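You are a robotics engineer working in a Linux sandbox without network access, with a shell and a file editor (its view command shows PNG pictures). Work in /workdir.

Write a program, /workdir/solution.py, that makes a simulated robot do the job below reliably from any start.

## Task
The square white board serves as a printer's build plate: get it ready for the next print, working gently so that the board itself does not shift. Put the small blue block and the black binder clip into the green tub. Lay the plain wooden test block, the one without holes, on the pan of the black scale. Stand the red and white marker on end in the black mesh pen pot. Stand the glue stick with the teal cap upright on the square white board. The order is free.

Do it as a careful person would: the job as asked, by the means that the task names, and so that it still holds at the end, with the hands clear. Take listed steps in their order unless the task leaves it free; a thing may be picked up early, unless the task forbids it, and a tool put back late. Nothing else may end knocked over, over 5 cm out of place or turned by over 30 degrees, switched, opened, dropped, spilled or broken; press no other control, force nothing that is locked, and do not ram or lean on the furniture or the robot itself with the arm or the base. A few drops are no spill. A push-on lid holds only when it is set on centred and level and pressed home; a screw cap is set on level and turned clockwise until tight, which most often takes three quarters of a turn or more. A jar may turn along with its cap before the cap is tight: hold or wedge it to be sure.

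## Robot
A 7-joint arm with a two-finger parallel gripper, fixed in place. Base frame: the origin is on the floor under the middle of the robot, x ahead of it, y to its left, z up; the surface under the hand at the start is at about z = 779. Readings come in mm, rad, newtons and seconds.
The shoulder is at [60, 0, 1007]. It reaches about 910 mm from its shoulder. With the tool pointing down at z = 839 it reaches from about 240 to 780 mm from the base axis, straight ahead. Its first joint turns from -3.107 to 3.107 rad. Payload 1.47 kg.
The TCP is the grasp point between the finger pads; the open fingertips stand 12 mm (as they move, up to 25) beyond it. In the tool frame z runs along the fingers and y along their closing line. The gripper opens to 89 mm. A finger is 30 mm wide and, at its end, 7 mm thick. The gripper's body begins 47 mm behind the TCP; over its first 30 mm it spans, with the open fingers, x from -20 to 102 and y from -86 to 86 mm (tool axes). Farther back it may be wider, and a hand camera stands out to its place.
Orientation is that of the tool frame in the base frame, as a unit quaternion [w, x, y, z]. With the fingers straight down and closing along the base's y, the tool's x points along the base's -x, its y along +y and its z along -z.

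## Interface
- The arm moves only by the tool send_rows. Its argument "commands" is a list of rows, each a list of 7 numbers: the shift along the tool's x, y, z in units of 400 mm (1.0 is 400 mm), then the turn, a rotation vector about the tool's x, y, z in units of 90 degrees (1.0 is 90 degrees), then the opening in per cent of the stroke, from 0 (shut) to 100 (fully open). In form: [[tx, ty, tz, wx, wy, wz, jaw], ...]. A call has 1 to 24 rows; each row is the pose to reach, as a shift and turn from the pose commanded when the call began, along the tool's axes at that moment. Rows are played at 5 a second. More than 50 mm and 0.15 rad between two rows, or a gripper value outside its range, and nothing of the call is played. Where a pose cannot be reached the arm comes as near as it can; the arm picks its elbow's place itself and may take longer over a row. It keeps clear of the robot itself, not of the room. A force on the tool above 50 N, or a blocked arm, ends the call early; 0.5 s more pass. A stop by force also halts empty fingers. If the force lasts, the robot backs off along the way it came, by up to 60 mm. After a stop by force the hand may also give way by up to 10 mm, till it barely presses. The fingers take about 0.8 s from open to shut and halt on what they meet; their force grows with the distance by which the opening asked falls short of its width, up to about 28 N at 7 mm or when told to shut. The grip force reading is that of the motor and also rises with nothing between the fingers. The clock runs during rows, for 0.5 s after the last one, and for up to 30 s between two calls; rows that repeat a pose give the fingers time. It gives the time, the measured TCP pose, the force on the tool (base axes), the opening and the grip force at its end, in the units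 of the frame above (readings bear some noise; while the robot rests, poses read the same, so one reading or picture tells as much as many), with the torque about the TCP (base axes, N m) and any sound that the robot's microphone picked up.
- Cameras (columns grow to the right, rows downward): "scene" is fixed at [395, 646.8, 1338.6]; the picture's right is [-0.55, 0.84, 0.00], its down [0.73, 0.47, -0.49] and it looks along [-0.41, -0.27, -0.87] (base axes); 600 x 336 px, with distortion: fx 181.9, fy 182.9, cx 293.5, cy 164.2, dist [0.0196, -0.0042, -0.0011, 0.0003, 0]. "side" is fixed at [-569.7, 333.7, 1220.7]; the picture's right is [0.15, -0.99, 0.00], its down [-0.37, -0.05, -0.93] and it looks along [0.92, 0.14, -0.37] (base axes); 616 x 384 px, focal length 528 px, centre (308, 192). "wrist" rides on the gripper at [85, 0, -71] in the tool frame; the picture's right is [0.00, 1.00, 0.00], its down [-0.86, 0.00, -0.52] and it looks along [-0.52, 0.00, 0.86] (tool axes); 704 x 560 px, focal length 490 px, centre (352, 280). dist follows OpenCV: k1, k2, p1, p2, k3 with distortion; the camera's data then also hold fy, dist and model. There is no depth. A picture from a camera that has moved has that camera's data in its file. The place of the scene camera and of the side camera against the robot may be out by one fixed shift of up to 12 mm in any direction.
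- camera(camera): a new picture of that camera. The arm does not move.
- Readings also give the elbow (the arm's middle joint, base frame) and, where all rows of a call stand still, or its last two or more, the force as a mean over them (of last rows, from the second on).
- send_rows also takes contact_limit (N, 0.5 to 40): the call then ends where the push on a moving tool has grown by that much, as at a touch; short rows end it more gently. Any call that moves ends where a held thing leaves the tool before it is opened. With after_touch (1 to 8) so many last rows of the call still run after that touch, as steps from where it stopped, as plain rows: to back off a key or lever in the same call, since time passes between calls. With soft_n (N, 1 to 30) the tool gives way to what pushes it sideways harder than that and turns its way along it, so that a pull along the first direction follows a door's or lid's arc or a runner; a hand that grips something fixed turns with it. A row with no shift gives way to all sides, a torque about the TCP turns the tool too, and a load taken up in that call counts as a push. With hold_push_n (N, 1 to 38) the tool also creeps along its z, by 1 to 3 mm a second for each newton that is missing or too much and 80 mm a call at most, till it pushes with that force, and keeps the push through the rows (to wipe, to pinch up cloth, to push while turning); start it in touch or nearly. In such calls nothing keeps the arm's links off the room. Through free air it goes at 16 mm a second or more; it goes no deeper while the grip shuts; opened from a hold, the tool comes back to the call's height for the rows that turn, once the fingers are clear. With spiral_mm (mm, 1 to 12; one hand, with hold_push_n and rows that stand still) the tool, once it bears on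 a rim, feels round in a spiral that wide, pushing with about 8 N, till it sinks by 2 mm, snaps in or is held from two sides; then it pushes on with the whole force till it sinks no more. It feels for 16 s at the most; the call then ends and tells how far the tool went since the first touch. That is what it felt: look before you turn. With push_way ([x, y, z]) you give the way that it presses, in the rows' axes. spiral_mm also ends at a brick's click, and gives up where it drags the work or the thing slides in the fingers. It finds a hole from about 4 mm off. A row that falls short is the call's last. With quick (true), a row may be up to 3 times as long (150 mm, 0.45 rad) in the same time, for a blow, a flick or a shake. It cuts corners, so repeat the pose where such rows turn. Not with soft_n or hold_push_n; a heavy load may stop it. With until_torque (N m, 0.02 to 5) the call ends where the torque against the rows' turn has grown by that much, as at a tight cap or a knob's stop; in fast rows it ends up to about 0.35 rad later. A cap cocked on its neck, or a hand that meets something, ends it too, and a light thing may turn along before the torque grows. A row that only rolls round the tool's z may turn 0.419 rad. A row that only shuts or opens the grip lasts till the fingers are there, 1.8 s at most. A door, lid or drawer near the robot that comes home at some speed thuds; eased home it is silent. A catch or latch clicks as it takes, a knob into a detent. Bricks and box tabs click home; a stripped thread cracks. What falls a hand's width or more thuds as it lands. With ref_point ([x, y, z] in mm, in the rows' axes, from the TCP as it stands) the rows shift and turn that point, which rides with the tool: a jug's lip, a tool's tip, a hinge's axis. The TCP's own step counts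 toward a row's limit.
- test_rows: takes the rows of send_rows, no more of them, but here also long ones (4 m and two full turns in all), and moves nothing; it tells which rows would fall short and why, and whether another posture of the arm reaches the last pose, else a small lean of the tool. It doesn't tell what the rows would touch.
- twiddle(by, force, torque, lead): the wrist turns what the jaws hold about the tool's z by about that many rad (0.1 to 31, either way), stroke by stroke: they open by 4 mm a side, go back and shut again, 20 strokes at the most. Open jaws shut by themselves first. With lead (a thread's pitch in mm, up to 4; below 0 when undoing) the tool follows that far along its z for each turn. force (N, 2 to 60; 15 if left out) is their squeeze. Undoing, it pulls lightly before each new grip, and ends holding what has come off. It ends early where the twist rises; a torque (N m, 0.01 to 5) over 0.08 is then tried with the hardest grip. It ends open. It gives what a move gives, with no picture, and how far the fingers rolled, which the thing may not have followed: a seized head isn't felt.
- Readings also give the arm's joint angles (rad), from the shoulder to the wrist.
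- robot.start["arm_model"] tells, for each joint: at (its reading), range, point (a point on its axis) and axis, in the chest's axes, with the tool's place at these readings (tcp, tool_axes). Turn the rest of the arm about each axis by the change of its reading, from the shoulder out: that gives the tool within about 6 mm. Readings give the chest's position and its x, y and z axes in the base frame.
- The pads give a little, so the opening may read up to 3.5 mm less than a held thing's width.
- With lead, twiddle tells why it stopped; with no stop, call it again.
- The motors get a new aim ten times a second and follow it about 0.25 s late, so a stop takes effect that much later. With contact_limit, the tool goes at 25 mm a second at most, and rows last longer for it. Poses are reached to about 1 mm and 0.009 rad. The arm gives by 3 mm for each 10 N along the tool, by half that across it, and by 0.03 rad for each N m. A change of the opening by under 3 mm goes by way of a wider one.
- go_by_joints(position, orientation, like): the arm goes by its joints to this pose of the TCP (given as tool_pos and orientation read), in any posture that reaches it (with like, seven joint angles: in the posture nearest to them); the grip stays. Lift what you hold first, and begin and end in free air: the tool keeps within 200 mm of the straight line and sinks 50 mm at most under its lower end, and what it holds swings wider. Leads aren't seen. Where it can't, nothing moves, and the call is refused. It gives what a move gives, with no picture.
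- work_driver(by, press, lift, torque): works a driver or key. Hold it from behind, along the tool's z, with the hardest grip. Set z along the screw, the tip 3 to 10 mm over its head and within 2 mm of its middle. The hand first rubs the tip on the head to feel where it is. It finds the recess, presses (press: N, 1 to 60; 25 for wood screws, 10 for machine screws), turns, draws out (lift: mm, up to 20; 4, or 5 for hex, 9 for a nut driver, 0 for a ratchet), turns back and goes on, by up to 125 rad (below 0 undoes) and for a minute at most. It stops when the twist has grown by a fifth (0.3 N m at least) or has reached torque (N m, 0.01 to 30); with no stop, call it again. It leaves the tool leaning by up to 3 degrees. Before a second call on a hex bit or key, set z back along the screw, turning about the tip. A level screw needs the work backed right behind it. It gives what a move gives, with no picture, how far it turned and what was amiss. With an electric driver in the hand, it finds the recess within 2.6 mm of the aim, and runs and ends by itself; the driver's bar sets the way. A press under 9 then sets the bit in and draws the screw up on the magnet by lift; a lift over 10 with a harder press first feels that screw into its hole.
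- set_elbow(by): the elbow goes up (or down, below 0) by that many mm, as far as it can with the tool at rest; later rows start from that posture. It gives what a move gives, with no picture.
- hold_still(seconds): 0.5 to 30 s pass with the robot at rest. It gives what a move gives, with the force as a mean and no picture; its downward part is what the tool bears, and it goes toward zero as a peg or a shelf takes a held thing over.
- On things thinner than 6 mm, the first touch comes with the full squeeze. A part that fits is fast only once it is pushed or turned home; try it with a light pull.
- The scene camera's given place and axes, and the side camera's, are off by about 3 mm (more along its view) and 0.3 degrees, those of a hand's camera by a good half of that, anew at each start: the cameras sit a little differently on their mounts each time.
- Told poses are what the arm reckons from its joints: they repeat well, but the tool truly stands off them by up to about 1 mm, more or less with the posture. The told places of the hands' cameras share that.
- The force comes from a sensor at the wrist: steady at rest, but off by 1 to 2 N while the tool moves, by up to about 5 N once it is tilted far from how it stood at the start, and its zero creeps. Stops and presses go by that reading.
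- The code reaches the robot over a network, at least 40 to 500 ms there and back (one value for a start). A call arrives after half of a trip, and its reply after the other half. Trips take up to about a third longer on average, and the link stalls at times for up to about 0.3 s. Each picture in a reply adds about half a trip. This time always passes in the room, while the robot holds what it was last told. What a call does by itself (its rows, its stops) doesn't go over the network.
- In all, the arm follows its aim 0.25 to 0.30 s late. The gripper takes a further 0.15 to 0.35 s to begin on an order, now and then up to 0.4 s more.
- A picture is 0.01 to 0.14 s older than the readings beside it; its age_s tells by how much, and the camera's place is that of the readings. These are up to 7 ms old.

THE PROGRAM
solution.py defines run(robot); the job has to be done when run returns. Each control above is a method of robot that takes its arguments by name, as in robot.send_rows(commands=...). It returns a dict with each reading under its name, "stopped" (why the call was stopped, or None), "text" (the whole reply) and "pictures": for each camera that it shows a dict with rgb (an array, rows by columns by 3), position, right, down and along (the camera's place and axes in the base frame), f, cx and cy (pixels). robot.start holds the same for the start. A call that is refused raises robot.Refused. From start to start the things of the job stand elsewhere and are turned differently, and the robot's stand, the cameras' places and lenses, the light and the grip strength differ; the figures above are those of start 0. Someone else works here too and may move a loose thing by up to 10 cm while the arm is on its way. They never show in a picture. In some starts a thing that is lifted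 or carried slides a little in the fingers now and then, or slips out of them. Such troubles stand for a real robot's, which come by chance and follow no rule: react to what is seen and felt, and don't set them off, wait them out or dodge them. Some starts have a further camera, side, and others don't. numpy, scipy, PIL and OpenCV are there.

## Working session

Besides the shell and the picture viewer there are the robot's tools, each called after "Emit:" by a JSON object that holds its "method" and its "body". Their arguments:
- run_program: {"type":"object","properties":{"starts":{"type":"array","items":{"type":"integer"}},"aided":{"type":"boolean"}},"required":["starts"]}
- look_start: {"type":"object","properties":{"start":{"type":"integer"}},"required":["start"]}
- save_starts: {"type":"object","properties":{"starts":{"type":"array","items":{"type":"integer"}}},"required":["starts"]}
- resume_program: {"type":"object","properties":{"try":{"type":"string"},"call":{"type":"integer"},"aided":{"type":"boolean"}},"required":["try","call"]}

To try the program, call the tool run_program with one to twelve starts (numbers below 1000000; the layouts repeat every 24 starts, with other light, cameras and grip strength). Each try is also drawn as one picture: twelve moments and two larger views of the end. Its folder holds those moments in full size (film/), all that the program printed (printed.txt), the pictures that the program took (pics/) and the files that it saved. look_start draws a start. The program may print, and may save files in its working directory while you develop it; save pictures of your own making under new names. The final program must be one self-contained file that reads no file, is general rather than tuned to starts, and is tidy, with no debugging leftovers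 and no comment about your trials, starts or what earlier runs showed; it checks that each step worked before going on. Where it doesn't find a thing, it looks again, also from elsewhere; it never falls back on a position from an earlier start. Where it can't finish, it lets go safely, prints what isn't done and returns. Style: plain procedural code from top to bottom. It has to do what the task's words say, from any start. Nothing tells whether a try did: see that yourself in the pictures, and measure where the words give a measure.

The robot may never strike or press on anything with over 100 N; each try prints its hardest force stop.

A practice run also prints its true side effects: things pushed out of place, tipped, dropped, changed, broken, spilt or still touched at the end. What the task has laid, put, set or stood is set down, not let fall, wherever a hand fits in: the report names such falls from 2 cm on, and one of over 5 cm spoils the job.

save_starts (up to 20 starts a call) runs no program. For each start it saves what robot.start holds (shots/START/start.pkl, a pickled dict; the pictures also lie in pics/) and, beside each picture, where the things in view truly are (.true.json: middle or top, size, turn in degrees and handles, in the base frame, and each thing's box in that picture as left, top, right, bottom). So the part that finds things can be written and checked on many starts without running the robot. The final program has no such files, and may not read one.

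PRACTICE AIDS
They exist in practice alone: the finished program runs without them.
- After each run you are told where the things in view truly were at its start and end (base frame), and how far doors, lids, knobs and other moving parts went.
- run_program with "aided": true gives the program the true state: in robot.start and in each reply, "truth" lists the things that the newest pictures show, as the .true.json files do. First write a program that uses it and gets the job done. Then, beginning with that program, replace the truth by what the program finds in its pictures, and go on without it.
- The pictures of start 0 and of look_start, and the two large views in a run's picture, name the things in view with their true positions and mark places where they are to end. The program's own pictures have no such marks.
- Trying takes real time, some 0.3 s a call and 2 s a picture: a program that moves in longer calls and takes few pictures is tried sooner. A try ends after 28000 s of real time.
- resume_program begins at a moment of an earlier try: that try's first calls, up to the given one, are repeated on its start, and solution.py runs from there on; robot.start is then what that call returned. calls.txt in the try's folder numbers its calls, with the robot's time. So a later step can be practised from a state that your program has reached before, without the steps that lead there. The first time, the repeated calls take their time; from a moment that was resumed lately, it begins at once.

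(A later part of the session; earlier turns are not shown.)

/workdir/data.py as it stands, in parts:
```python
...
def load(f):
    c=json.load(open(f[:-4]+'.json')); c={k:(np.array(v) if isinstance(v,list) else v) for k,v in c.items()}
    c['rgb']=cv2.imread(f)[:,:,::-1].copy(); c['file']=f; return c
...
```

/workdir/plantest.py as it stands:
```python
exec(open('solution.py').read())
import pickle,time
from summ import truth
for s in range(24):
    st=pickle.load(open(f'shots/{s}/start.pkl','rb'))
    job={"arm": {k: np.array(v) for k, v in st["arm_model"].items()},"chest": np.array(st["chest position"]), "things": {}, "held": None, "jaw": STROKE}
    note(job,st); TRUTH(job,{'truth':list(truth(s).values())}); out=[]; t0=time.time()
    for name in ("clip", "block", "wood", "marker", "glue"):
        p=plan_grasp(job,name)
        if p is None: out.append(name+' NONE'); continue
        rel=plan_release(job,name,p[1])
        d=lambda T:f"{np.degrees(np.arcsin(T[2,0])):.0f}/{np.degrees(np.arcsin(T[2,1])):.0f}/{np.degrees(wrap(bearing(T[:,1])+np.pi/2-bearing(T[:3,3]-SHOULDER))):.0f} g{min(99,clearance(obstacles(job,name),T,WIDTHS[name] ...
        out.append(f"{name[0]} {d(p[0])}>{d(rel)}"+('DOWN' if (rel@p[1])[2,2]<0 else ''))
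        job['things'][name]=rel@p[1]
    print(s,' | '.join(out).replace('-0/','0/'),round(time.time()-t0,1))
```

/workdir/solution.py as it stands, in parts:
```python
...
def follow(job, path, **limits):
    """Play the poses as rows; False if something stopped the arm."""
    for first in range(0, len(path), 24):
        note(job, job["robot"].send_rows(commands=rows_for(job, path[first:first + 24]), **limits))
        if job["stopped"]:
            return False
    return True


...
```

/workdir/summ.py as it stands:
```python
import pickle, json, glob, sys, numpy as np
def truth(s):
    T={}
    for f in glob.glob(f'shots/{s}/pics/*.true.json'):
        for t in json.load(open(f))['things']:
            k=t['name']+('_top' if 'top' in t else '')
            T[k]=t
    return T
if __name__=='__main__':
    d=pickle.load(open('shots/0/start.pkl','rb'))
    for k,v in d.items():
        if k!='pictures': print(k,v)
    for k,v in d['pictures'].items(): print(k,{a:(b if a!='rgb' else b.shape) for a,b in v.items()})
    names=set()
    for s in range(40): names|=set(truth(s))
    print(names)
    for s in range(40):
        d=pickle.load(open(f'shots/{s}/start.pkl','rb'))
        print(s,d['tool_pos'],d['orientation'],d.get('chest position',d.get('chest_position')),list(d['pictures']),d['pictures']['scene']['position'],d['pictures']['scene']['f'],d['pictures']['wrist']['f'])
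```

```bash
cd /workdir
sed -e 's/the force on the tool changed.*/touch/' -e 's/send_rows/rows/' runs/005_start22/log.txt | grep -v 'camera pic' | cut -c1-170 | sed -n '/===== marker/,$p' | head -90; grep -h -E 'MOVED|REFUSED|test |go_by' runs/005*/log.txt | cut -c1-170
```

```text
===== marker
  #113 rows 14 t136.2 [385.4, 445.6, 989.3] o88.8 F[-0.1, 0.6, 0.5] q[1.1, -0.1, -0.2, 2.3, -0.0, 0.4, 0.0]  
marker cost 0
  #116 rows 11 t139.8 [419.8, 520.3, 888.4] o88.8 F[-0.1, 0.0, -0.1] q[1.1, 1.0, -0.2, 0.8, 0.0, 1.6, -0.3]  
  #118 rows 2 t141.8 [420.2, 520.4, 860.3] o38.4 F[0.1, 0.2, 0.0] q[1.1, 1.0, -0.2, 0.9, 0.0, 1.5, -0.3]  
  #119 rows 10 t145.7 [420.9, 520.9, 812.4] o38.8 F[0.1, -0.3, 1.0] q[1.1, 1.0, -0.1, 1.0, 0.0, 1.4, -0.3] stopped in row 10: touch
touch -2.21
  #120 rows 1 t146.6 [420.8, 521.1, 814.7] o38.4 F[0.1, 0.1, 0.5] q[1.1, 1.0, -0.1, 1.0, 0.0, 1.4, -0.3]  
  #122 rows 2 t148.6 [420.8, 521.1, 814.4] o20.0 F[0.0, 0.2, 0.3] q[1.1, 1.0, -0.1, 1.0, 0.0, 1.4, -0.3]  
  #124 rows 4 t150.5 [419.8, 520.7, 889.9] o20.0 F[0.3, 0.0, 0.4] q[1.0, 1.0, -0.1, 0.8, 0.0, 1.7, -0.3]  
      true marker [406, 473, 870, 73, 2]
  #127 rows 24 t156.7 [473.0, 342.6, 1026.7] o20.0 F[0.0, 0.7, -0.1] q[0.2, -0.1, 0.2, 2.4, 1.8, 0.9, -2.3]  
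      true marker [479, 365, 977, -97, 94]
  #128 rows 2 t157.8 [474.1, 334.3, 1023.6] o20.0 F[-0.3, 0.6, 0.0] q[0.2, -0.1, 0.2, 2.4, 1.9, 0.9, -2.3]  
      true marker [481, 357, 974, -107, 94]
  #131 rows 6 t160.2 [472.8, 334.3, 1024.9] o20.0 F[0.0, 0.7, -0.2] q[0.2, -0.1, 0.2, 2.4, 1.9, 0.9, -2.3]  
      true marker [480, 357, 976, -114, 94]
  #133 rows 13 t167.2 [473.2, 333.6, 900.1] o20.0 F[0.1, 0.6, 0.4] q[0.2, 0.2, 0.2, 2.4, 2.0, 1.0, -2.7] stopped in row 12: touch
      true marker [480, 357, 851, -109, 94]
set down 0.79
  #135 rows 2 t169.0 [473.2, 333.6, 900.0] o32.0 F[0.1, 0.6, 0.1] q[0.2, 0.2, 0.2, 2.4, 2.0, 1.0, -2.7]  
      true marker [483, 364, 851, 74, 88]
      true marker [481, 359, 851, -107, 92]
  #137 rows 4 t170.7 [473.0, 334.5, 974.4] o32.0 F[0.2, 0.7, -0.1] q[0.2, -0.0, 0.2, 2.4, 1.9, 0.9, -2.5]  
      true marker [482, 361, 851, 58, 90]
      true marker [482, 362, 850, 73, 90]
      true marker [482, 362, 850, 75, 90]
  #140 rows 16 t175.1 [455.0, 338.2, 1046.6] o88.8 F[0.0, -0.2, 0.0] q[0.0, -0.3, 0.6, 2.2, 0.3, 0.6, -0.2]  
  #141 go_by_joints 0 t176.7 [454.3, 338.7, 1045.7] o88.8 F[0.0, 0.3, 0.1] q[0.7, -0.2, 0.0, 2.3, -0.0, 0.6, 0.0]  
===== glue
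  #144 rows 10 t179.9 [667.7, 481.0, 1014.9] o88.8 F[-0.1, 0.4, 0.2] q[0.7, 0.6, 0.0, 1.4, -0.0, 0.5, -0.0]  
glue cost 39.5
  #147 rows 6 t182.3 [713.6, 520.4, 932.6] o88.8 F[0.1, 0.4, 0.3] q[0.8, 1.0, -0.2, 0.9, -0.1, 0.6, 0.4]  
  #149 rows 2 t184.3 [714.4, 518.4, 903.4] o45.2 F[0.0, 0.2, 0.4] q[0.8, 1.1, -0.2, 0.9, -0.1, 0.6, 0.4]  
  #150 rows 2 t186.8 [714.4, 519.5, 857.7] o45.2 F[0.2, -0.1, 0.3] q[0.8, 1.1, -0.2, 0.9, -0.1, 0.5, 0.4]  
  #152 rows 2 t188.6 [714.3, 519.8, 858.2] o24.8 F[0.1, 0.5, 2.3] q[0.8, 1.1, -0.2, 0.9, -0.1, 0.5, 0.4]  
  #154 rows 4 t190.3 [714.1, 519.5, 931.5] o24.8 F[0.0, 0.5, 0.0] q[0.8, 1.0, -0.2, 0.8, -0.1, 0.6, 0.4]  
      true glue [719, 522, 901, 70, 0]
  #157 rows 10 t193.5 [457.6, 570.0, 939.1] o24.8 F[0.2, 0.2, -0.4] q[0.8, 0.4, 0.2, 1.8, -0.1, 0.2, -0.0]  
      true glue [461, 575, 908, 106, 0]
  #160 rows 6 t195.8 [458.1, 569.8, 938.3] o24.8 F[0.1, 0.1, -0.2] q[0.8, 0.4, 0.2, 1.8, -0.1, 0.2, -0.0]  
  #162 rows 11 t201.1 [458.3, 569.4, 864.2] o24.8 F[0.0, 0.0, 1.3] q[0.8, 0.6, 0.1, 1.9, -0.1, 0.0, -0.0] stopped in row 11: touch
      true glue [461, 574, 834, 106, 0]
set down 0.32
  #164 rows 2 t202.8 [458.3, 569.5, 864.3] o37.2 F[0.3, -0.1, 0.4] q[0.8, 0.6, 0.1, 1.9, -0.1, 0.0, -0.0]  
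  #166 rows 4 t204.7 [457.0, 568.4, 938.6] o37.2 F[0.1, 0.0, 0.0] q[0.8, 0.4, 0.2, 1.8, -0.1, 0.2, -0.0]  
  #169 rows 6 t207.1 [442.3, 544.8, 1029.5] o88.8 F[0.2, 0.1, -0.2] q[0.8, 0.3, 0.2, 1.7, -0.1, 0.6, 0.0]  
cpu 2.68
  #106 go_by_joints 0 t141.4 [596.4, 32.7, 1024.1] o19.9 F[-0.6, -0.1, 0.1] q[0.2, -0.1, 0.1, 2.4, -2.0, 0.8, 2.4]  
  #141 go_by_joints 0 t176.7 [454.3, 338.7, 1045.7] o88.8 F[0.0, 0.3, 0.1] q[0.7, -0.2, 0.0, 2.3, -0.0, 0.6, 0.0]  
  #109 go_by_joints 0 t150.0 [316.7, 239.1, 1024.3] o16.8 F[0.0, 0.7, 0.2] q[0.2, -0.1, -0.1, 2.4, 1.1, 1.7, -2.4]  
  #122 go_by_joints 0 t170.9 [329.4, 280.6, 1046.7] o88.8 F[0.1, -0.3, -0.1] q[0.8, -0.5, 0.0, 2.3, 0.0, 1.1, -0.0]  
```

View /workdir/runs/005_start22/film.png

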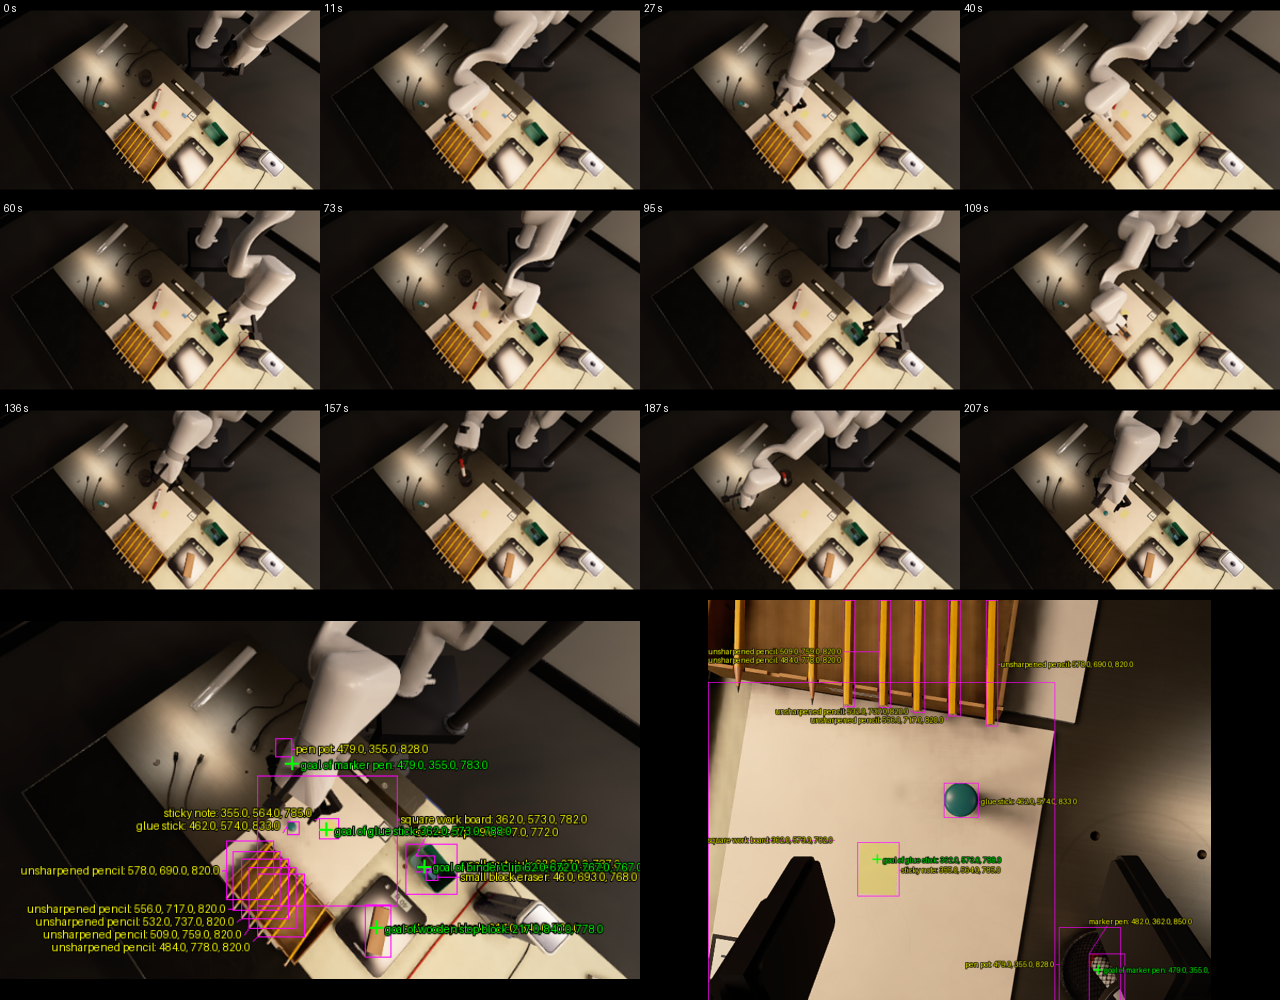

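Emit:
{"method": "run_program", "body": {"starts": [108,109,110,111,112,113,114,115,116,117,119,100], "aided": true}}

```text
start 108: the program ran to its end; ended at 169 s after 143 calls; force stops 0; side effects: none; picture: runs/006_start108/film.png
truly, at the start (base frame, mm): small block eraser middle [470.0, 290.0, 789.0], turned -90.0 degrees; small parts tub middle [369.0, 497.0, 787.0], turned -160.0 degrees; binder clip middle [439.0, 206.0, 793.0], turned 129.0 degrees; wooden stop block middle [630.0, 260.0, 793.0], turned -90.0 degrees; kitchen scale pan top [648.0, 490.0, 778.0], turned -90.0 degrees; marker pen middle [508.0, 100.0, 794.0], turned 34.0 degrees; pen pot top [316.0, -71.0, 783.0], turned 139.0 degrees; glue stick middle [671.0, -87.0, 827.0], turned 78.0 degrees; square work board middle [562.0, 199.0, 782.0], turned -89.0 degrees; steel ruler middle [353.0, 229.0, 780.0], turned -90.0 degrees; electric pencil sharpener middle [373.0, 691.0, 840.0], turned -96.0 degrees; kitchen scale tare button middle [544.0, 435.0, 779.0], slid to -0.0 (shut 0.0, open 2.0); small barrel plug middle [364.0, 637.0, 781.0], turned -6.0 degrees; sticky note middle [550.0, 198.0, 785.0], turned -84.0 degrees; kitchen scale middle [630.0, 490.0, 769.0], turned -90.0 degrees
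truly, at the end (base frame, mm): small block eraser middle [395.0, 507.0, 768.0], turned -160.0 degrees; small parts tub middle [369.0, 497.0, 787.0], turned -160.0 degrees; binder clip middle [361.0, 493.0, 772.0], turned -160.0 degrees; wooden stop block middle [649.0, 491.0, 786.0], turned -135.0 degrees; kitchen scale pan top [648.0, 490.0, 778.0], turned -90.0 degrees; marker pen middle [314.0, -70.0, 850.0], turned 83.0 degrees; pen pot top [316.0, -71.0, 783.0], turned 139.0 degrees; glue stick middle [633.0, 130.0, 833.0], turned 106.0 degrees; square work board middle [562.0, 199.0, 782.0], turned -89.0 degrees; sticky note middle [550.0, 198.0, 785.0], turned -84.0 degrees; unsharpened pencil middle [797.0, 129.0, 820.0], turned -171.0 degrees; unsharpened pencil middle [800.0, 163.0, 820.0], turned -171.0 degrees; unsharpened pencil middle [798.0, 195.0, 820.0], turned -171.0 degrees; unsharpened pencil middle [797.0, 226.0, 820.0], turned -171.0 degrees; unsharpened pencil middle [792.0, 257.0, 820.0], turned -171.0 degrees; pencil tray middle [790.0, 246.0, 802.0], turned -89.0 degrees
truly, parts that move: kitchen scale tare button slides from 0 (shut) to 2 (open) mm: -0 at the start, -0 to -0 on the way, -0 at the end

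start 109: the program ran to its end; ended at 178 s after 138 calls; force stops 0; side effects: none; picture: runs/006_start109/film.png
truly, at the start (base frame, mm): small block eraser middle [268.0, 538.0, 789.0], turned -45.0 degrees; small parts tub middle [8.0, 598.0, 787.0], turned 0.0 degrees; binder clip middle [378.0, 395.0, 793.0], turned 64.0 degrees; wooden stop block middle [403.0, 629.0, 793.0], turned -45.0 degrees; kitchen scale pan top [253.0, 805.0, 778.0], turned -45.0 degrees; marker pen middle [504.0, 496.0, 794.0], turned -144.0 degrees; pen pot top [373.0, 211.0, 783.0], turned -51.0 degrees; glue stick middle [468.0, 156.0, 827.0], turned 63.0 degrees; square work board middle [398.0, 538.0, 782.0], turned -44.0 degrees; pen pot middle [373.0, 211.0, 828.0], turned -51.0 degrees; thick black cable middle [505.0, 108.0, 753.0]; thick cable connector middle [642.0, 255.0, 788.0], turned 72.0 degrees; thin black lead middle [584.0, 14.0, 727.0]; thin lead connector middle [722.0, 199.0, 784.0], turned 75.0 degrees; steel ruler middle [229.0, 412.0, 780.0], turned -44.0 degrees; sticky note middle [390.0, 529.0, 785.0], turned -39.0 degrees
truly, at the end (base frame, mm): small block eraser middle [-20.0, 598.0, 768.0], turned 0.0 degrees; small parts tub middle [8.0, 599.0, 787.0], turned 0.0 degrees; binder clip middle [16.0, 596.0, 772.0], turned -179.0 degrees; wooden stop block middle [252.0, 805.0, 786.0], turned -105.0 degrees; kitchen scale pan top [253.0, 805.0, 778.0], turned -45.0 degrees; marker pen middle [455.0, 467.0, 794.0], turned -144.0 degrees; pen pot top [373.0, 211.0, 783.0], turned -51.0 degrees; glue stick middle [468.0, 156.0, 827.0], turned 63.0 degrees; square work board middle [398.0, 538.0, 782.0], turned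 -44.0 degrees; pen pot middle [373.0, 211.0, 828.0], turned -51.0 degrees; thick black cable middle [505.0, 108.0, 753.0]; thick cable connector middle [642.0, 255.0, 788.0], turned 72.0 degrees; thin black lead middle [584.0, 14.0, 727.0]; thin lead connector middle [722.0, 199.0, 784.0], turned 75.0 degrees; plastic film roll middle [779.0, 0.0, 790.0]; steel ruler middle [229.0, 412.0, 780.0], turned -44.0 degrees
truly, parts that move: kitchen scale tare button slides from 0 (shut) to 2 (open) mm: -0 at the start, -0 to -0 on the way, -0 at the end; sharpener rotor turns from 0 (shut) to 360 (open) degrees: -0 at the start, -0 to -0 on the way, -0 at the end
no plan glue

start 110: the program ran to its end; ended at 191 s after 148 calls; force stops 0; side effects: none; picture: runs/006_start110/film.png
truly, at the start (base frame, mm): small block eraser middle [233.0, 573.0, 789.0], turned -45.0 degrees; small parts tub middle [-1.0, 581.0, 787.0], turned -118.0 degrees; binder clip middle [387.0, 432.0, 793.0], turned 175.0 degrees; wooden stop block middle [368.0, 665.0, 793.0], turned -45.0 degrees; kitchen scale pan top [218.0, 840.0, 778.0], turned -45.0 degrees; marker pen middle [476.0, 559.0, 794.0], turned 14.0 degrees; pen pot top [529.0, 392.0, 783.0], turned -144.0 degrees; glue stick middle [644.0, 398.0, 827.0], turned 120.0 degrees; square work board middle [362.0, 573.0, 782.0], turned -44.0 degrees; pen pot middle [529.0, 392.0, 828.0], turned -144.0 degrees; thick cable connector middle [607.0, 290.0, 788.0], turned 72.0 degrees; sticky note middle [355.0, 564.0, 785.0], turned -39.0 degrees; steel ruler middle [194.0, 447.0, 780.0], turned -45.0 degrees; thick black cable middle [470.0, 144.0, 753.0]; thin lead connector middle [687.0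, 234.0, 784.0], turned 75.0 degrees
truly, at the end (base frame, mm): small block eraser middle [11.0, 604.0, 768.0], turned -118.0 degrees; small parts tub middle [-1.0, 581.0, 787.0], turned -118.0 degrees; binder clip middle [-4.0, 573.0, 772.0], turned -118.0 degrees; wooden stop block middle [218.0, 841.0, 786.0], turned -105.0 degrees; kitchen scale pan top [218.0, 840.0, 778.0], turned -45.0 degrees; marker pen middle [527.0, 393.0, 850.0], turned 33.0 degrees; pen pot top [529.0, 392.0, 783.0], turned -144.0 degrees; glue stick middle [462.0, 574.0, 833.0], turned 135.0 degrees; square work board middle [362.0, 573.0, 782.0], turned -44.0 degrees; sticky note middle [355.0, 564.0, 785.0], turned -39.0 degrees; pen pot middle [529.0, 392.0, 828.0], turned -144.0 degrees; unsharpened pencil middle [579.0, 690.0, 820.0], turned -126.0 degrees; unsharpened pencil middle [556.0, 717.0, 820.0], turned -126.0 degrees; unsharpened pencil middle [532.0, 737.0, 820.0], turned -126.0 degrees; unsharpened pencil middle [510.0, 759.0, 820.0], turned -126.0 degrees; unsharpened pencil middle [484.0, 778.0, 820.0], turned -126.0 degrees
truly, parts that move: kitchen scale tare button slides from 0 (shut) to 2 (open) mm: -0 at the start, -0 to -0 on the way, -0 at the end

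start 111: the program ran to its end; ended at 193 s after 160 calls; force stops 0; side effects: none; picture: runs/006_start111/film.png
truly, at the start (base frame, mm): small block eraser middle [520.0, 240.0, 789.0], turned -90.0 degrees; small parts tub middle [358.0, 466.0, 787.0], turned -14.0 degrees; binder clip middle [490.0, 116.0, 793.0], turned 9.0 degrees; wooden stop block middle [680.0, 210.0, 793.0], turned -90.0 degrees; kitchen scale pan top [698.0, 440.0, 778.0], turned -90.0 degrees; marker pen middle [533.0, 28.0, 794.0], turned -150.0 degrees; pen pot top [370.0, -128.0, 783.0], turned -89.0 degrees; glue stick middle [721.0, -92.0, 827.0], turned 171.0 degrees; square work board middle [612.0, 149.0, 782.0], turned -89.0 degrees; pen pot middle [370.0, -128.0, 828.0], turned -89.0 degrees; thick cable connector middle [584.0, -224.0, 788.0], turned 27.0 degrees; thin lead connector middle [601.0, -321.0, 784.0], turned 30.0 degrees; thick black cable middle [383.0, -231.0, 753.0]
truly, at the end (base frame, mm): small block eraser middle [384.0, 459.0, 768.0], turned 166.0 degrees; small parts tub middle [359.0, 467.0, 787.0], turned -14.0 degrees; binder clip middle [351.0, 469.0, 772.0], turned -14.0 degrees; wooden stop block middle [699.0, 439.0, 786.0], turned -150.0 degrees; kitchen scale pan top [698.0, 440.0, 778.0], turned -90.0 degrees; marker pen middle [372.0, -121.0, 850.0], turned -100.0 degrees; pen pot top [370.0, -128.0, 783.0], turned -89.0 degrees; glue stick middle [682.0, 80.0, 833.0], turned -179.0 degrees; square work board middle [611.0, 149.0, 782.0], turned -89.0 degrees; sticky note middle [600.0, 148.0, 785.0], turned -84.0 degrees; unsharpened pencil middle [847.0, 79.0, 820.0], turned -171.0 degrees; unsharpened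 pencil middle [850.0, 113.0, 820.0], turned -171.0 degrees; unsharpened pencil middle [848.0, 145.0, 820.0], turned -171.0 degrees; unsharpened pencil middle [847.0, 176.0, 820.0], turned -171.0 degrees; unsharpened pencil middle [842.0, 207.0, 820.0], turned -171.0 degrees; pencil tray middle [840.0, 196.0, 802.0], turned -89.0 degrees
truly, parts that move: kitchen scale tare button slides from 0 (shut) to 2 (open) mm: -0 at the start, -0 to -0 on the way, -0 at the end; bin handle turns from 0 (shut) to 150 (open) degrees: -0 at the start, -0 to -0 on the way, -0 at the end

start 112: the program ran to its end; ended at 227 s after 172 calls; force stops 0; side effects: none; picture: runs/006_start112/film.png
truly, at the start (base frame, mm): small block eraser middle [570.0, 240.0, 789.0], turned -90.0 degrees; small parts tub middle [532.0, 442.0, 787.0], turned -94.0 degrees; binder clip middle [643.0, 238.0, 793.0], turned -9.0 degrees; wooden stop block middle [730.0, 210.0, 793.0], turned -90.0 degrees; kitchen scale pan top [748.0, 440.0, 778.0], turned -90.0 degrees; marker pen middle [726.0, 47.0, 794.0], turned -149.0 degrees; pen pot top [443.0, -48.0, 783.0], turned -166.0 degrees; glue stick middle [543.0, -171.0, 827.0], turned -130.0 degrees; square work board middle [662.0, 149.0, 782.0], turned -89.0 degrees; steel ruler middle [453.0, 179.0, 780.0], turned -90.0 degrees; sharpener rotor middle [473.0, 641.0, 874.0], turned to -0.0 degrees (shut 0.0, open 360.0)
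truly, at the end (base frame, mm): small block eraser middle [534.0, 469.0, 768.0], turned -94.0 degrees; small parts tub middle [533.0, 442.0, 787.0], turned -94.0 degrees; binder clip middle [535.0, 434.0, 772.0], turned -94.0 degrees; wooden stop block middle [748.0, 440.0, 786.0], turned -150.0 degrees; kitchen scale pan top [748.0, 440.0, 778.0], turned -90.0 degrees; marker pen middle [442.0, -47.0, 850.0], turned -108.0 degrees; pen pot top [443.0, -48.0, 783.0], turned -166.0 degrees; glue stick middle [594.0, 78.0, 833.0], turned -104.0 degrees; square work board middle [662.0, 149.0, 782.0], turned -89.0 degrees; pen pot middle [443.0, -48.0, 828.0], turned -166.0 degrees; sticky note middle [650.0, 148.0, 785.0], turned -84.0 degrees; steel ruler middle [453.0, 179.0, 780.0], turned -90.0 degrees; thick cable connector middle [634.0, -224.0, 788.0], turned 27.0 degrees; unsharpened pencil middle [897.0, 79.0, 820.0], turned -171.0 degrees; unsharpened pencil middle [900.0, 113.0, 820.0], turned -171.0 degrees; unsharpened pencil middle [898.0, 145.0, 820.0], turned -171.0 degrees
truly, parts that move: sharpener rotor turns from 0 (shut) to 360 (open) degrees: -0 at the start, -0 to -0 on the way, -0 at the end; kitchen scale tare button slides from 0 (shut) to 2 (open) mm: -0 at the start, -0 to -0 on the way, -0 at the end

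start 113: the program ran to its end; ended at 178 s after 147 calls; force stops 0; side effects: none; picture: runs/006_start113/film.png
truly, at the start (base frame, mm): small block eraser middle [268.0, 538.0, 789.0], turned -45.0 degrees; small parts tub middle [6.0, 590.0, 787.0], turned 97.0 degrees; binder clip middle [343.0, 572.0, 793.0], turned 170.0 degrees; wooden stop block middle [403.0, 629.0, 793.0], turned -45.0 degrees; kitchen scale pan top [253.0, 805.0, 778.0], turned -45.0 degrees; marker pen middle [416.0, 425.0, 794.0], turned 11.0 degrees; pen pot top [484.0, 194.0, 783.0], turned 50.0 degrees; glue stick middle [665.0, 470.0, 827.0], turned -29.0 degrees; square work board middle [398.0, 538.0, 782.0], turned -44.0 degrees; steel ruler middle [229.0, 412.0, 780.0], turned -44.0 degrees; sticky note middle [390.0, 529.0, 785.0], turned -39.0 degrees; pen pot middle [484.0, 194.0, 828.0], turned 50.0 degrees
truly, at the end (base frame, mm): small block eraser middle [3.0, 617.0, 768.0], turned -83.0 degrees; small parts tub middle [6.0, 590.0, 787.0], turned 97.0 degrees; binder clip middle [6.0, 582.0, 772.0], turned 97.0 degrees; wooden stop block middle [234.0, 730.0, 788.0], turned -104.0 degrees; kitchen scale pan top [253.0, 805.0, 778.0], turned -45.0 degrees; marker pen middle [486.0, 194.0, 850.0], turned 82.0 degrees; pen pot top [484.0, 194.0, 783.0], turned 50.0 degrees; glue stick middle [497.0, 541.0, 833.0], turned -14.0 degrees; square work board middle [398.0, 538.0, 782.0], turned -44.0 degrees; sticky note middle [390.0, 529.0, 785.0], turned -39.0 degrees; unsharpened pencil middle [614.0, 655.0, 820.0], turned -126.0 degrees; unsharpened pencil middle [591.0, 682.0, 820.0], turned -126.0 degrees; unsharpened pencil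 middle [567.0, 702.0, 820.0], turned -126.0 degrees; unsharpened pencil middle [545.0, 724.0, 820.0], turned -126.0 degrees; unsharpened pencil middle [519.0, 742.0, 820.0], turned -126.0 degrees; pencil tray middle [525.0, 733.0, 802.0], turned -44.0 degrees
truly, parts that move: kitchen scale tare button slides from 0 (shut) to 2 (open) mm: -0 at the start, -0 to 0.4 on the way, -0 at the end

start 114: the program ran to its end; ended at 212 s after 146 calls; force stops 0; side effects: none; picture: runs/006_start114/film.png
truly, at the start (base frame, mm): small block eraser middle [470.0, 290.0, 789.0], turned -90.0 degrees; small parts tub middle [422.0, 466.0, 787.0], turned 31.0 degrees; binder clip middle [628.0, 88.0, 793.0], turned -176.0 degrees; wooden stop block middle [630.0, 260.0, 793.0], turned -90.0 degrees; kitchen scale pan top [648.0, 490.0, 778.0], turned -90.0 degrees; marker pen middle [468.0, 84.0, 794.0], turned -165.0 degrees; pen pot top [471.0, -31.0, 783.0], turned -103.0 degrees; glue stick middle [627.0, -9.0, 827.0], turned 111.0 degrees; square work board middle [562.0, 199.0, 782.0], turned -89.0 degrees; pen pot middle [471.0, -31.0, 828.0], turned -103.0 degrees; thick cable connector middle [534.0, -174.0, 788.0], turned 27.0 degrees; thick black cable middle [334.0, -181.0, 753.0]; steel ruler middle [353.0, 229.0, 780.0], turned -90.0 degrees; sticky note middle [550.0, 198.0, 785.0], turned -84.0 degrees; thin lead connector middle [551.0, -271.0, 784.0], turned 30.0 degrees
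truly, at the end (base frame, mm): small block eraser middle [447.0, 480.0, 768.0], turned -149.0 degrees; small parts tub middle [422.0, 466.0, 787.0], turned 31.0 degrees; binder clip middle [417.0, 461.0, 772.0], turned -149.0 degrees; wooden stop block middle [649.0, 490.0, 786.0], turned -135.0 degrees; kitchen scale pan top [648.0, 490.0, 778.0], turned -90.0 degrees; marker pen middle [469.0, -31.0, 850.0], turned 61.0 degrees; pen pot top [471.0, -31.0, 783.0], turned -103.0 degrees; glue stick middle [633.0, 130.0, 833.0], turned 120.0 degrees; square work board middle [562.0, 199.0, 782.0], turned -89.0 degrees; sticky note middle [550.0, 198.0, 785.0], turned -84.0 degrees; unsharpened pencil middle [797.0, 129.0, 820.0], turned -171.0 degrees; pen pot middle [471.0, -31.0, 828.0], turned -103.0 degrees; unsharpened pencil middle [800.0, 163.0, 820.0], turned -171.0 degrees; unsharpened pencil middle [798.0, 195.0, 820.0], turned -171.0 degrees; unsharpened pencil middle [797.0, 226.0, 820.0], turned -171.0 degrees; unsharpened pencil middle [792.0, 257.0, 820.0], turned -171.0 degrees
truly, parts that move: kitchen scale tare button slides from 0 (shut) to 2 (open) mm: -0 at the start, -0 to -0 on the way, -0 at the end; clamp lever turns from -3 (shut) to 75 (open) degrees: -3 at the start, -3 to -3 on the way, -3 at the end

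start 115: the program ran to its end; ended at 207 s after 164 calls; force stops 0; side effects: glue stick tipped; picture: runs/006_start115/film.png
truly, at the start (base frame, mm): small block eraser middle [520.0, 240.0, 789.0], turned -90.0 degrees; small parts tub middle [369.0, 440.0, 787.0], turned 88.0 degrees; binder clip middle [512.0, 22.0, 793.0], turned 123.0 degrees; wooden stop block middle [680.0, 210.0, 793.0], turned -90.0 degrees; kitchen scale pan top [698.0, 440.0, 778.0], turned -90.0 degrees; marker pen middle [641.0, 51.0, 794.0], turned -95.0 degrees; pen pot top [529.0, -114.0, 783.0], turned 96.0 degrees; glue stick middle [622.0, -177.0, 827.0], turned -174.0 degrees; square work board middle [612.0, 149.0, 782.0], turned -89.0 degrees; pen pot middle [529.0, -114.0, 828.0], turned 96.0 degrees; steel ruler middle [403.0, 179.0, 780.0], turned -90.0 degrees; sticky note middle [600.0, 148.0, 785.0], turned -84.0 degrees; thick black cable middle [383.0, -231.0, 753.0]; thick cable connector middle [584.0, -224.0, 788.0], turned 27.0 degrees
truly, at the end (base frame, mm): small block eraser middle [370.0, 466.0, 768.0], turned -92.0 degrees; small parts tub middle [369.0, 440.0, 787.0], turned 88.0 degrees; binder clip middle [368.0, 432.0, 772.0], turned 88.0 degrees; wooden stop block middle [697.0, 440.0, 786.0], turned -150.0 degrees; kitchen scale pan top [698.0, 440.0, 778.0], turned -90.0 degrees; marker pen middle [535.0, -114.0, 844.0], turned -162.0 degrees; pen pot top [530.0, -113.0, 783.0], turned 96.0 degrees; glue stick middle [675.0, -179.0, 792.0], turned -98.0 degrees; square work board middle [612.0, 149.0, 782.0], turned -89.0 degrees; pen pot middle [530.0, -113.0, 828.0], turned 96.0 degrees; thick cable connector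 middle [584.0, -224.0, 788.0], turned 27.0 degrees; thin lead connector middle [601.0, -321.0, 784.0], turned 30.0 degrees; grey lead connector middle [754.0, -308.0, 786.0], turned -153.0 degrees; short grey lead middle [871.0, -256.0, 783.0]; grey lead coupling middle [808.0, -369.0, 786.0], turned -131.0 degrees; thick black cable middle [383.0, -231.0, 753.0]
truly, parts that move: kitchen scale tare button slides from 0 (shut) to 2 (open) mm: -0 at the start, -0 to -0 on the way, -0 at the end; bin handle turns from 0 (shut) to 150 (open) degrees: -0 at the start, -0 to -0 on the way, -0 at the end; clamp lever turns from -3 (shut) to 75 (open) degrees: -3 at the start, -3 to -3 on the way, -3 at the end

start 116: the program ran to its end; ended at 190 s after 150 calls; force stops 0; side effects: none; picture: runs/006_start116/film.png
truly, at the start (base frame, mm): small block eraser middle [570.0, 240.0, 789.0], turned -90.0 degrees; small parts tub middle [404.0, 476.0, 787.0], turned -93.0 degrees; binder clip middle [628.0, 219.0, 793.0], turned -19.0 degrees; wooden stop block middle [730.0, 210.0, 793.0], turned -90.0 degrees; kitchen scale pan top [748.0, 440.0, 778.0], turned -90.0 degrees; marker pen middle [683.0, 19.0, 794.0], turned -15.0 degrees; pen pot top [418.0, -43.0, 783.0], turned 1.0 degrees; glue stick middle [634.0, -103.0, 827.0], turned -169.0 degrees; square work board middle [662.0, 149.0, 782.0], turned -89.0 degrees; steel ruler middle [453.0, 179.0, 780.0], turned -90.0 degrees; electric pencil sharpener middle [473.0, 641.0, 840.0], turned -96.0 degrees; small barrel plug middle [464.0, 587.0, 781.0], turned -6.0 degrees; kitchen scale tare button middle [644.0, 385.0, 779.0], slid to -0.0 (shut 0.0, open 2.0); sticky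 note middle [650.0, 148.0, 785.0], turned -84.0 degrees; kitchen scale middle [730.0, 440.0, 769.0], turned -90.0 degrees
truly, at the end (base frame, mm): small block eraser middle [405.0, 502.0, 768.0], turned -93.0 degrees; small parts tub middle [404.0, 476.0, 787.0], turned -93.0 degrees; binder clip middle [405.0, 468.0, 772.0], turned -93.0 degrees; wooden stop block middle [748.0, 440.0, 786.0], turned -150.0 degrees; kitchen scale pan top [748.0, 440.0, 778.0], turned -90.0 degrees; marker pen middle [418.0, -43.0, 850.0], turned -86.0 degrees; pen pot top [418.0, -43.0, 783.0], turned 1.0 degrees; glue stick middle [593.0, 77.0, 833.0], turned -149.0 degrees; square work board middle [662.0, 149.0, 782.0], turned -89.0 degrees; sticky note middle [650.0, 148.0, 785.0], turned -84.0 degrees; pen pot middle [418.0, -43.0, 828.0], turned 1.0 degrees; steel ruler middle [453.0, 179.0, 780.0], turned -90.0 degrees; thick cable connector middle [634.0, -224.0, 788.0], turned 27.0 degrees; unsharpened pencil middle [897.0, 79.0, 820.0], turned -171.0 degrees; unsharpened pencil middle [900.0, 113.0, 820.0], turned -171.0 degrees; unsharpened pencil middle [898.0, 145.0, 820.0], turned -171.0 degrees
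truly, parts that move: kitchen scale tare button slides from 0 (shut) to 2 (open) mm: -0 at the start, -0 to -0 on the way, -0 at the end; clamp lever turns from -3 (shut) to 75 (open) degrees: -3 at the start, -3 to -3 on the way, -3 at the end

start 117: the program ran to its end; ended at 202 s after 135 calls; force stops 0; side effects: none; picture: runs/006_start117/film.png
truly, at the start (base frame, mm): small block eraser middle [198.0, 537.0, 789.0], turned -45.0 degrees; small parts tub middle [-9.0, 600.0, 787.0], turned -104.0 degrees; binder clip middle [225.0, 609.0, 793.0], turned -139.0 degrees; wooden stop block middle [332.0, 629.0, 793.0], turned -45.0 degrees; kitchen scale pan top [182.0, 805.0, 778.0], turned -45.0 degrees; marker pen middle [312.0, 424.0, 794.0], turned -165.0 degrees; pen pot top [392.0, 305.0, 783.0], turned 145.0 degrees; glue stick middle [470.0, 223.0, 827.0], turned -155.0 degrees; square work board middle [327.0, 538.0, 782.0], turned -44.0 degrees; steel ruler middle [158.0, 412.0, 780.0], turned -44.0 degrees; pen pot middle [392.0, 305.0, 828.0], turned 145.0 degrees; sticky note middle [319.0, 529.0, 785.0], turned -39.0 degrees; kitchen scale tare button middle [148.0, 692.0, 779.0], slid to -0.0 (shut 0.0, open 2.0)
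truly, at the end (base frame, mm): small block eraser middle [-11.0, 590.0, 768.0], turned -74.0 degrees; small parts tub middle [-7.0, 606.0, 787.0], turned -104.0 degrees; binder clip middle [258.0, 554.0, 793.0], turned -128.0 degrees; wooden stop block middle [181.0, 806.0, 786.0], turned -105.0 degrees; kitchen scale pan top [182.0, 805.0, 778.0], turned -45.0 degrees; marker pen middle [297.0, 435.0, 793.0], turned -166.0 degrees; pen pot top [392.0, 305.0, 783.0], turned 145.0 degrees; glue stick middle [470.0, 223.0, 827.0], turned -155.0 degrees; square work board middle [327.0, 538.0, 782.0], turned -44.0 degrees; pen pot middle [392.0, 305.0, 828.0], turned 145.0 degrees; thick cable connector middle [571.0, 255.0, 788.0], turned 72.0 degrees; thick black cable middle [434.0, 108.0, 753.0]; thin lead connector middle [652.0, 199.0, 784.0], turned 75.0 degrees; thin black lead middle [513.0, 14.0, 727.0]; grey lead connector middle [751.0, 316.0, 786.0], turned -108.0 degrees; sticky note middle [319.0, 529.0, 785.0], turned -39.0 degrees
truly, parts that move: kitchen scale tare button slides from 0 (shut) to 2 (open) mm: -0 at the start, -0 to -0 on the way, -0 at the end
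no plan glue

start 119: the program ran to its end; ended at 258 s after 171 calls; force stops 0; side effects: none; picture: runs/006_start119/film.png
truly, at the start (base frame, mm): small block eraser middle [233.0, 573.0, 789.0], turned -45.0 degrees; small parts tub middle [69.0, 642.0, 787.0], turned 61.0 degrees; binder clip middle [467.0, 588.0, 793.0], turned -77.0 degrees; wooden stop block middle [367.0, 665.0, 793.0], turned -45.0 degrees; kitchen scale pan top [217.0, 840.0, 778.0], turned -45.0 degrees; marker pen middle [368.0, 473.0, 794.0], turned 53.0 degrees; pen pot top [385.0, 305.0, 783.0], turned -117.0 degrees; glue stick middle [658.0, 379.0, 827.0], turned -44.0 degrees; square work board middle [362.0, 573.0, 782.0], turned -44.0 degrees; steel ruler middle [194.0, 447.0, 780.0], turned -44.0 degrees; pen pot middle [385.0, 305.0, 828.0], turned -117.0 degrees; sticky note middle [355.0, 564.0, 785.0], turned -39.0 degrees
truly, at the end (base frame, mm): small block eraser middle [62.0, 630.0, 768.0], turned -89.0 degrees; small parts tub middle [70.0, 645.0, 787.0], turned 61.0 degrees; binder clip middle [452.0, 613.0, 793.0], turned -63.0 degrees; wooden stop block middle [217.0, 840.0, 786.0], turned -105.0 degrees; kitchen scale pan top [217.0, 840.0, 778.0], turned -45.0 degrees; marker pen middle [386.0, 306.0, 850.0], turned 111.0 degrees; pen pot top [385.0, 305.0, 783.0], turned -117.0 degrees; glue stick middle [461.0, 575.0, 833.0], turned -59.0 degrees; square work board middle [362.0, 573.0, 782.0], turned -44.0 degrees; sticky note middle [355.0, 564.0, 785.0], turned -39.0 degrees; unsharpened pencil middle [578.0, 690.0, 820.0], turned -126.0 degrees; unsharpened pencil middle [556.0, 717.0, 820.0], turned -126.0 degrees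; unsharpened pencil middle [532.0, 737.0, 820.0], turned -126.0 degrees; unsharpened pencil middle [509.0, 759.0, 820.0], turned -126.0 degrees; unsharpened pencil middle [484.0, 778.0, 820.0], turned -126.0 degrees; pen pot middle [385.0, 305.0, 828.0], turned -117.0 degrees
truly, parts that move: kitchen scale tare button slides from 0 (shut) to 2 (open) mm: -0 at the start, -0 to -0 on the way, -0 at the end

start 100: the program ran to its end; ended at 199 s after 149 calls; force stops 0; side effects: none; picture: runs/006_start100/film.png
truly, at the start (base frame, mm): small block eraser middle [233.0, 573.0, 789.0], turned -45.0 degrees; small parts tub middle [41.0, 610.0, 787.0], turned 56.0 degrees; binder clip middle [462.0, 533.0, 793.0], turned -109.0 degrees; wooden stop block middle [367.0, 665.0, 793.0], turned -45.0 degrees; kitchen scale pan top [217.0, 840.0, 778.0], turned -45.0 degrees; marker pen middle [390.0, 434.0, 794.0], turned -98.0 degrees; pen pot top [503.0, 317.0, 783.0], turned 15.0 degrees; glue stick middle [590.0, 501.0, 827.0], turned 68.0 degrees; square work board middle [362.0, 573.0, 782.0], turned -44.0 degrees; steel ruler middle [194.0, 447.0, 780.0], turned -44.0 degrees; sticky note middle [355.0, 564.0, 785.0], turned -39.0 degrees; kitchen scale tare button middle [183.0, 728.0, 779.0], slid to -0.0 (shut 0.0, open 2.0); pen pot middle [503.0, 317.0, 828.0], turned 15.0 degrees
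truly, at the end (base frame, mm): small block eraser middle [55.0, 631.0, 768.0], turned -124.0 degrees; small parts tub middle [41.0, 610.0, 787.0], turned 56.0 degrees; binder clip middle [34.0, 604.0, 772.0], turned 55.0 degrees; wooden stop block middle [216.0, 840.0, 786.0], turned -105.0 degrees; kitchen scale pan top [217.0, 840.0, 778.0], turned -45.0 degrees; marker pen middle [503.0, 318.0, 850.0], turned 0.0 degrees; pen pot top [503.0, 317.0, 783.0], turned 15.0 degrees; glue stick middle [459.0, 574.0, 833.0], turned 76.0 degrees; square work board middle [362.0, 573.0, 782.0], turned -44.0 degrees; sticky note middle [355.0, 564.0, 785.0], turned -39.0 degrees; unsharpened pencil middle [578.0, 690.0, 820.0], turned -126.0 degrees; unsharpened pencil middle [556.0, 717.0, 820.0], turned -126.0 degrees; unsharpened pencil middle [532.0, 737.0, 820.0], turned -126.0 degrees; unsharpened pencil middle [509.0, 759.0, 820.0], turned -126.0 degrees; unsharpened pencil middle [484.0, 778.0, 820.0], turned -126.0 degrees; pen pot middle [503.0, 317.0, 828.0], turned 15.0 degrees
truly, parts that move: kitchen scale tare button slides from 0 (shut) to 2 (open) mm: -0 at the start, -0 to -0 on the way, -0 at the end; sharpener rotor turns from 0 (shut) to 360 (open) degrees: -0 at the start, -0 to -0 on the way, -0 at the end
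```

```bash
cd /workdir; cat > events.py <<'E'
import json,sys,glob,numpy as np
from scipy.spatial.transform import Rotation as Ro
for d in sys.argv[1:]:
    C=json.load(open(d+'/calls.json')); last={}; inh={}; out=[]; pp=None
    for c in C:
        if 'tool_pos' not in c: continue
        p=np.array(c['tool_pos']); q=c['orientation']; R=Ro.from_quat([*q[1:],q[0]]).as_matrix()
        s=c['stopped'] or ''
        if s and 'as much as was asked' not in s: out.append(f"#{c['n']} t{c['clock']} STOP z{p[2]:.0f} o{c['opening']} {s[:110]}")
        for k,t in c['truth'].items():
            x=np.array(t.get('centre',t.get('top'))); l=(x-p)@R
            held=c['finger_force']>8 and c['opening']>4 and abs(l[1])<6 and np.linalg.norm(l)<110 and k in('block','clip','wood','marker','glue')
            if held:
                if k in inh and np.abs(l-inh[k]).max()>2.5: out.append(f"#{c['n']} t{c['clock']} slide {k} {inh[k].round().astype(int)}->{l.round().astype(int)} tilt{t['tilt']} z{p[2]:.0f} o{c['opening']} ff{c['finger_force']}"+(' touch' if s else '')); inh[k]=l
                inh.setdefault(k,l)
            else:
                if k in last and np.abs(x-last[k]).max()>(1.5 if k=='board' else 4.5): out.append(f"#{c['n']} t{c['clock']} {'left' if k in inh else 'moved'} {k} {last[k].astype(int)} by {(x-last[k]).astype(int)} tilt{t.get('tilt')} dist {np.linalg.norm(pp-last[k]):.0f}->{np.linalg.norm(p-last[k]):.0f}")
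                inh.pop(k,None)
            last[k]=x
        pp=p
    print(d,*out,sep='\n  ')
E
python3 events.py runs/006*
```

```text
runs/006_start100
  #52 t75.8 slide clip [-38  -2  97]->[-37  -2  19] tilt0 z791 o16.8 ff27.7 touch
runs/006_start108
  #47 t59.8 slide clip [-37   3  98]->[-36   2  19] tilt0 z791 o16.7 ff25.6 touch
runs/006_start109
  #50 t65.9 slide clip [-35  -3  97]->[-36  -2  20] tilt0 z792 o16.8 ff28.1 touch
  #108 t140.3 left marker [502 497 868] by [ -5   2 -74] tilt18 dist 53->152
  #118 t156.6 moved marker [497 499 794] by [-45 -28   0] tilt18 dist 104->79
  #131 t171.7 left marker [452 469 864] by [  3  -2 -70] tilt0 dist 24->151
runs/006_start110
  #46 t61.2 slide block [-1  0 21]->[-1  0 24] tilt0 z869 o16.8 ff26.2
  #51 t68.9 slide clip [-36   2  97]->[-35   1  20] tilt0 z792 o16.8 ff25.7 touch
  #132 t174.5 slide glue [-3 -1 32]->[-3  0 35] tilt1 z935 o24.8 ff26.2
runs/006_start111
  #14 t19.4 STOP z873 o0.0 stopped in row 13: the held thing left the tool; the commanded pose is now the measured one
  #14 t19.4 left clip [489 116 869] by [-16 193 -80] tilt9 dist 24->291
  #39 t42.6 left clip [351 470 777] by [ 0 -1 -5] tilt0 dist 28->28
  #59 t66.8 slide block [ 0  0 22]->[-1  0 24] tilt1 z869 o16.9 ff27.2
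  #64 t74.1 slide clip [-34  -1  97]->[-35  -2  21] tilt0 z793 o16.9 ff27.6 touch
  #122 t150.3 STOP z980 o0.0 stopped in row 3: the held thing left the tool; the commanded pose is now the measured one
  #122 t150.3 left marker [ 370 -127  975] by [   4    7 -124] tilt91 dist 52->19
runs/006_start112
  #51 t70.7 slide clip [-37   2  96]->[-34   3  19] tilt0 z791 o16.7 ff27.1 touch
  #75 t100.8 slide wood [ 2 -1 25]->[ 1  0 29] tilt2 z884 o42.1 ff26.0
  #106 t140.2 STOP z891 o0.0 stopped in row 1: the held thing left the tool; the commanded pose is now the measured one
runs/006_start113
  #51 t66.5 slide clip [-35  -1  97]->[-35  -1  19] tilt0 z791 o16.8 ff28.2 touch
  #66 t82.0 moved wood [403 629 793] by [ 56 -54   0] tilt0 dist 97->68
runs/006_start114
  #49 t75.4 slide clip [-36   3  97]->[-33   3  97] tilt0 z869 o16.8 ff21.8
  #51 t81.0 slide clip [-33   3  97]->[-34   2  18] tilt0 z790 o16.8 ff22.1 touch
runs/006_start115
  #16 t23.9 slide clip [-15   0  17]->[-15   0  20] tilt0 z867 o32.0 ff27.8
  #46 t61.5 slide clip [-34   0  97]->[-35   0  19] tilt0 z791 o16.9 ff28.0 touch
  #70 t91.2 slide wood [ 1  0 23]->[-1  0 28] tilt1 z881 o42.1 ff27.5
  #104 t137.0 STOP z905 o0.0 stopped in row 8: the held thing left the tool; the commanded pose is now the measured one
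  #104 t137.0 left marker [ 528 -113  976] by [   7   -1 -132] tilt116 dist 52->74
  #127 t160.7 STOP z938 o0.0 stopped in row 7: the held thing left the tool; the commanded pose is now the measured one
  #127 t160.7 left glue [ 620 -177  902] by [  56   -2 -109] tilt88 dist 33->134
runs/006_start116
  #51 t68.6 slide clip [-36   1  96]->[-34   1  19] tilt0 z790 o16.9 ff28.0 touch
runs/006_start117
  #7 t12.3 moved clip [225 609 793] by [ 33 -55   0] tilt0 dist 95->65
  #25 t40.1 moved tub [ -9 600 787] by [2 7 0] tilt0 dist 16->16
  #109 t163.9 left marker [313 426 870] by [ -1   1 -76] tilt0 dist 54->180
  #123 t187.4 left marker [312 428 794] by [-14   5   0] tilt45 dist 53->108
  #126 t189.5 STOP z889 o0.0 the held thing left the tool; the commanded pose is now the measured one
runs/006_start119
  #14 t23.7 slide clip [15  0 18]->[16  0 20] tilt1 z886 o32.0 ff27.8
  #17 t27.8 STOP z880 o0.0 stopped in row 12: the held thing left the tool; the commanded pose is now the measured one
  #17 t27.8 left clip [466 588 866] by [-14  25 -73] tilt0 dist 25->111
```

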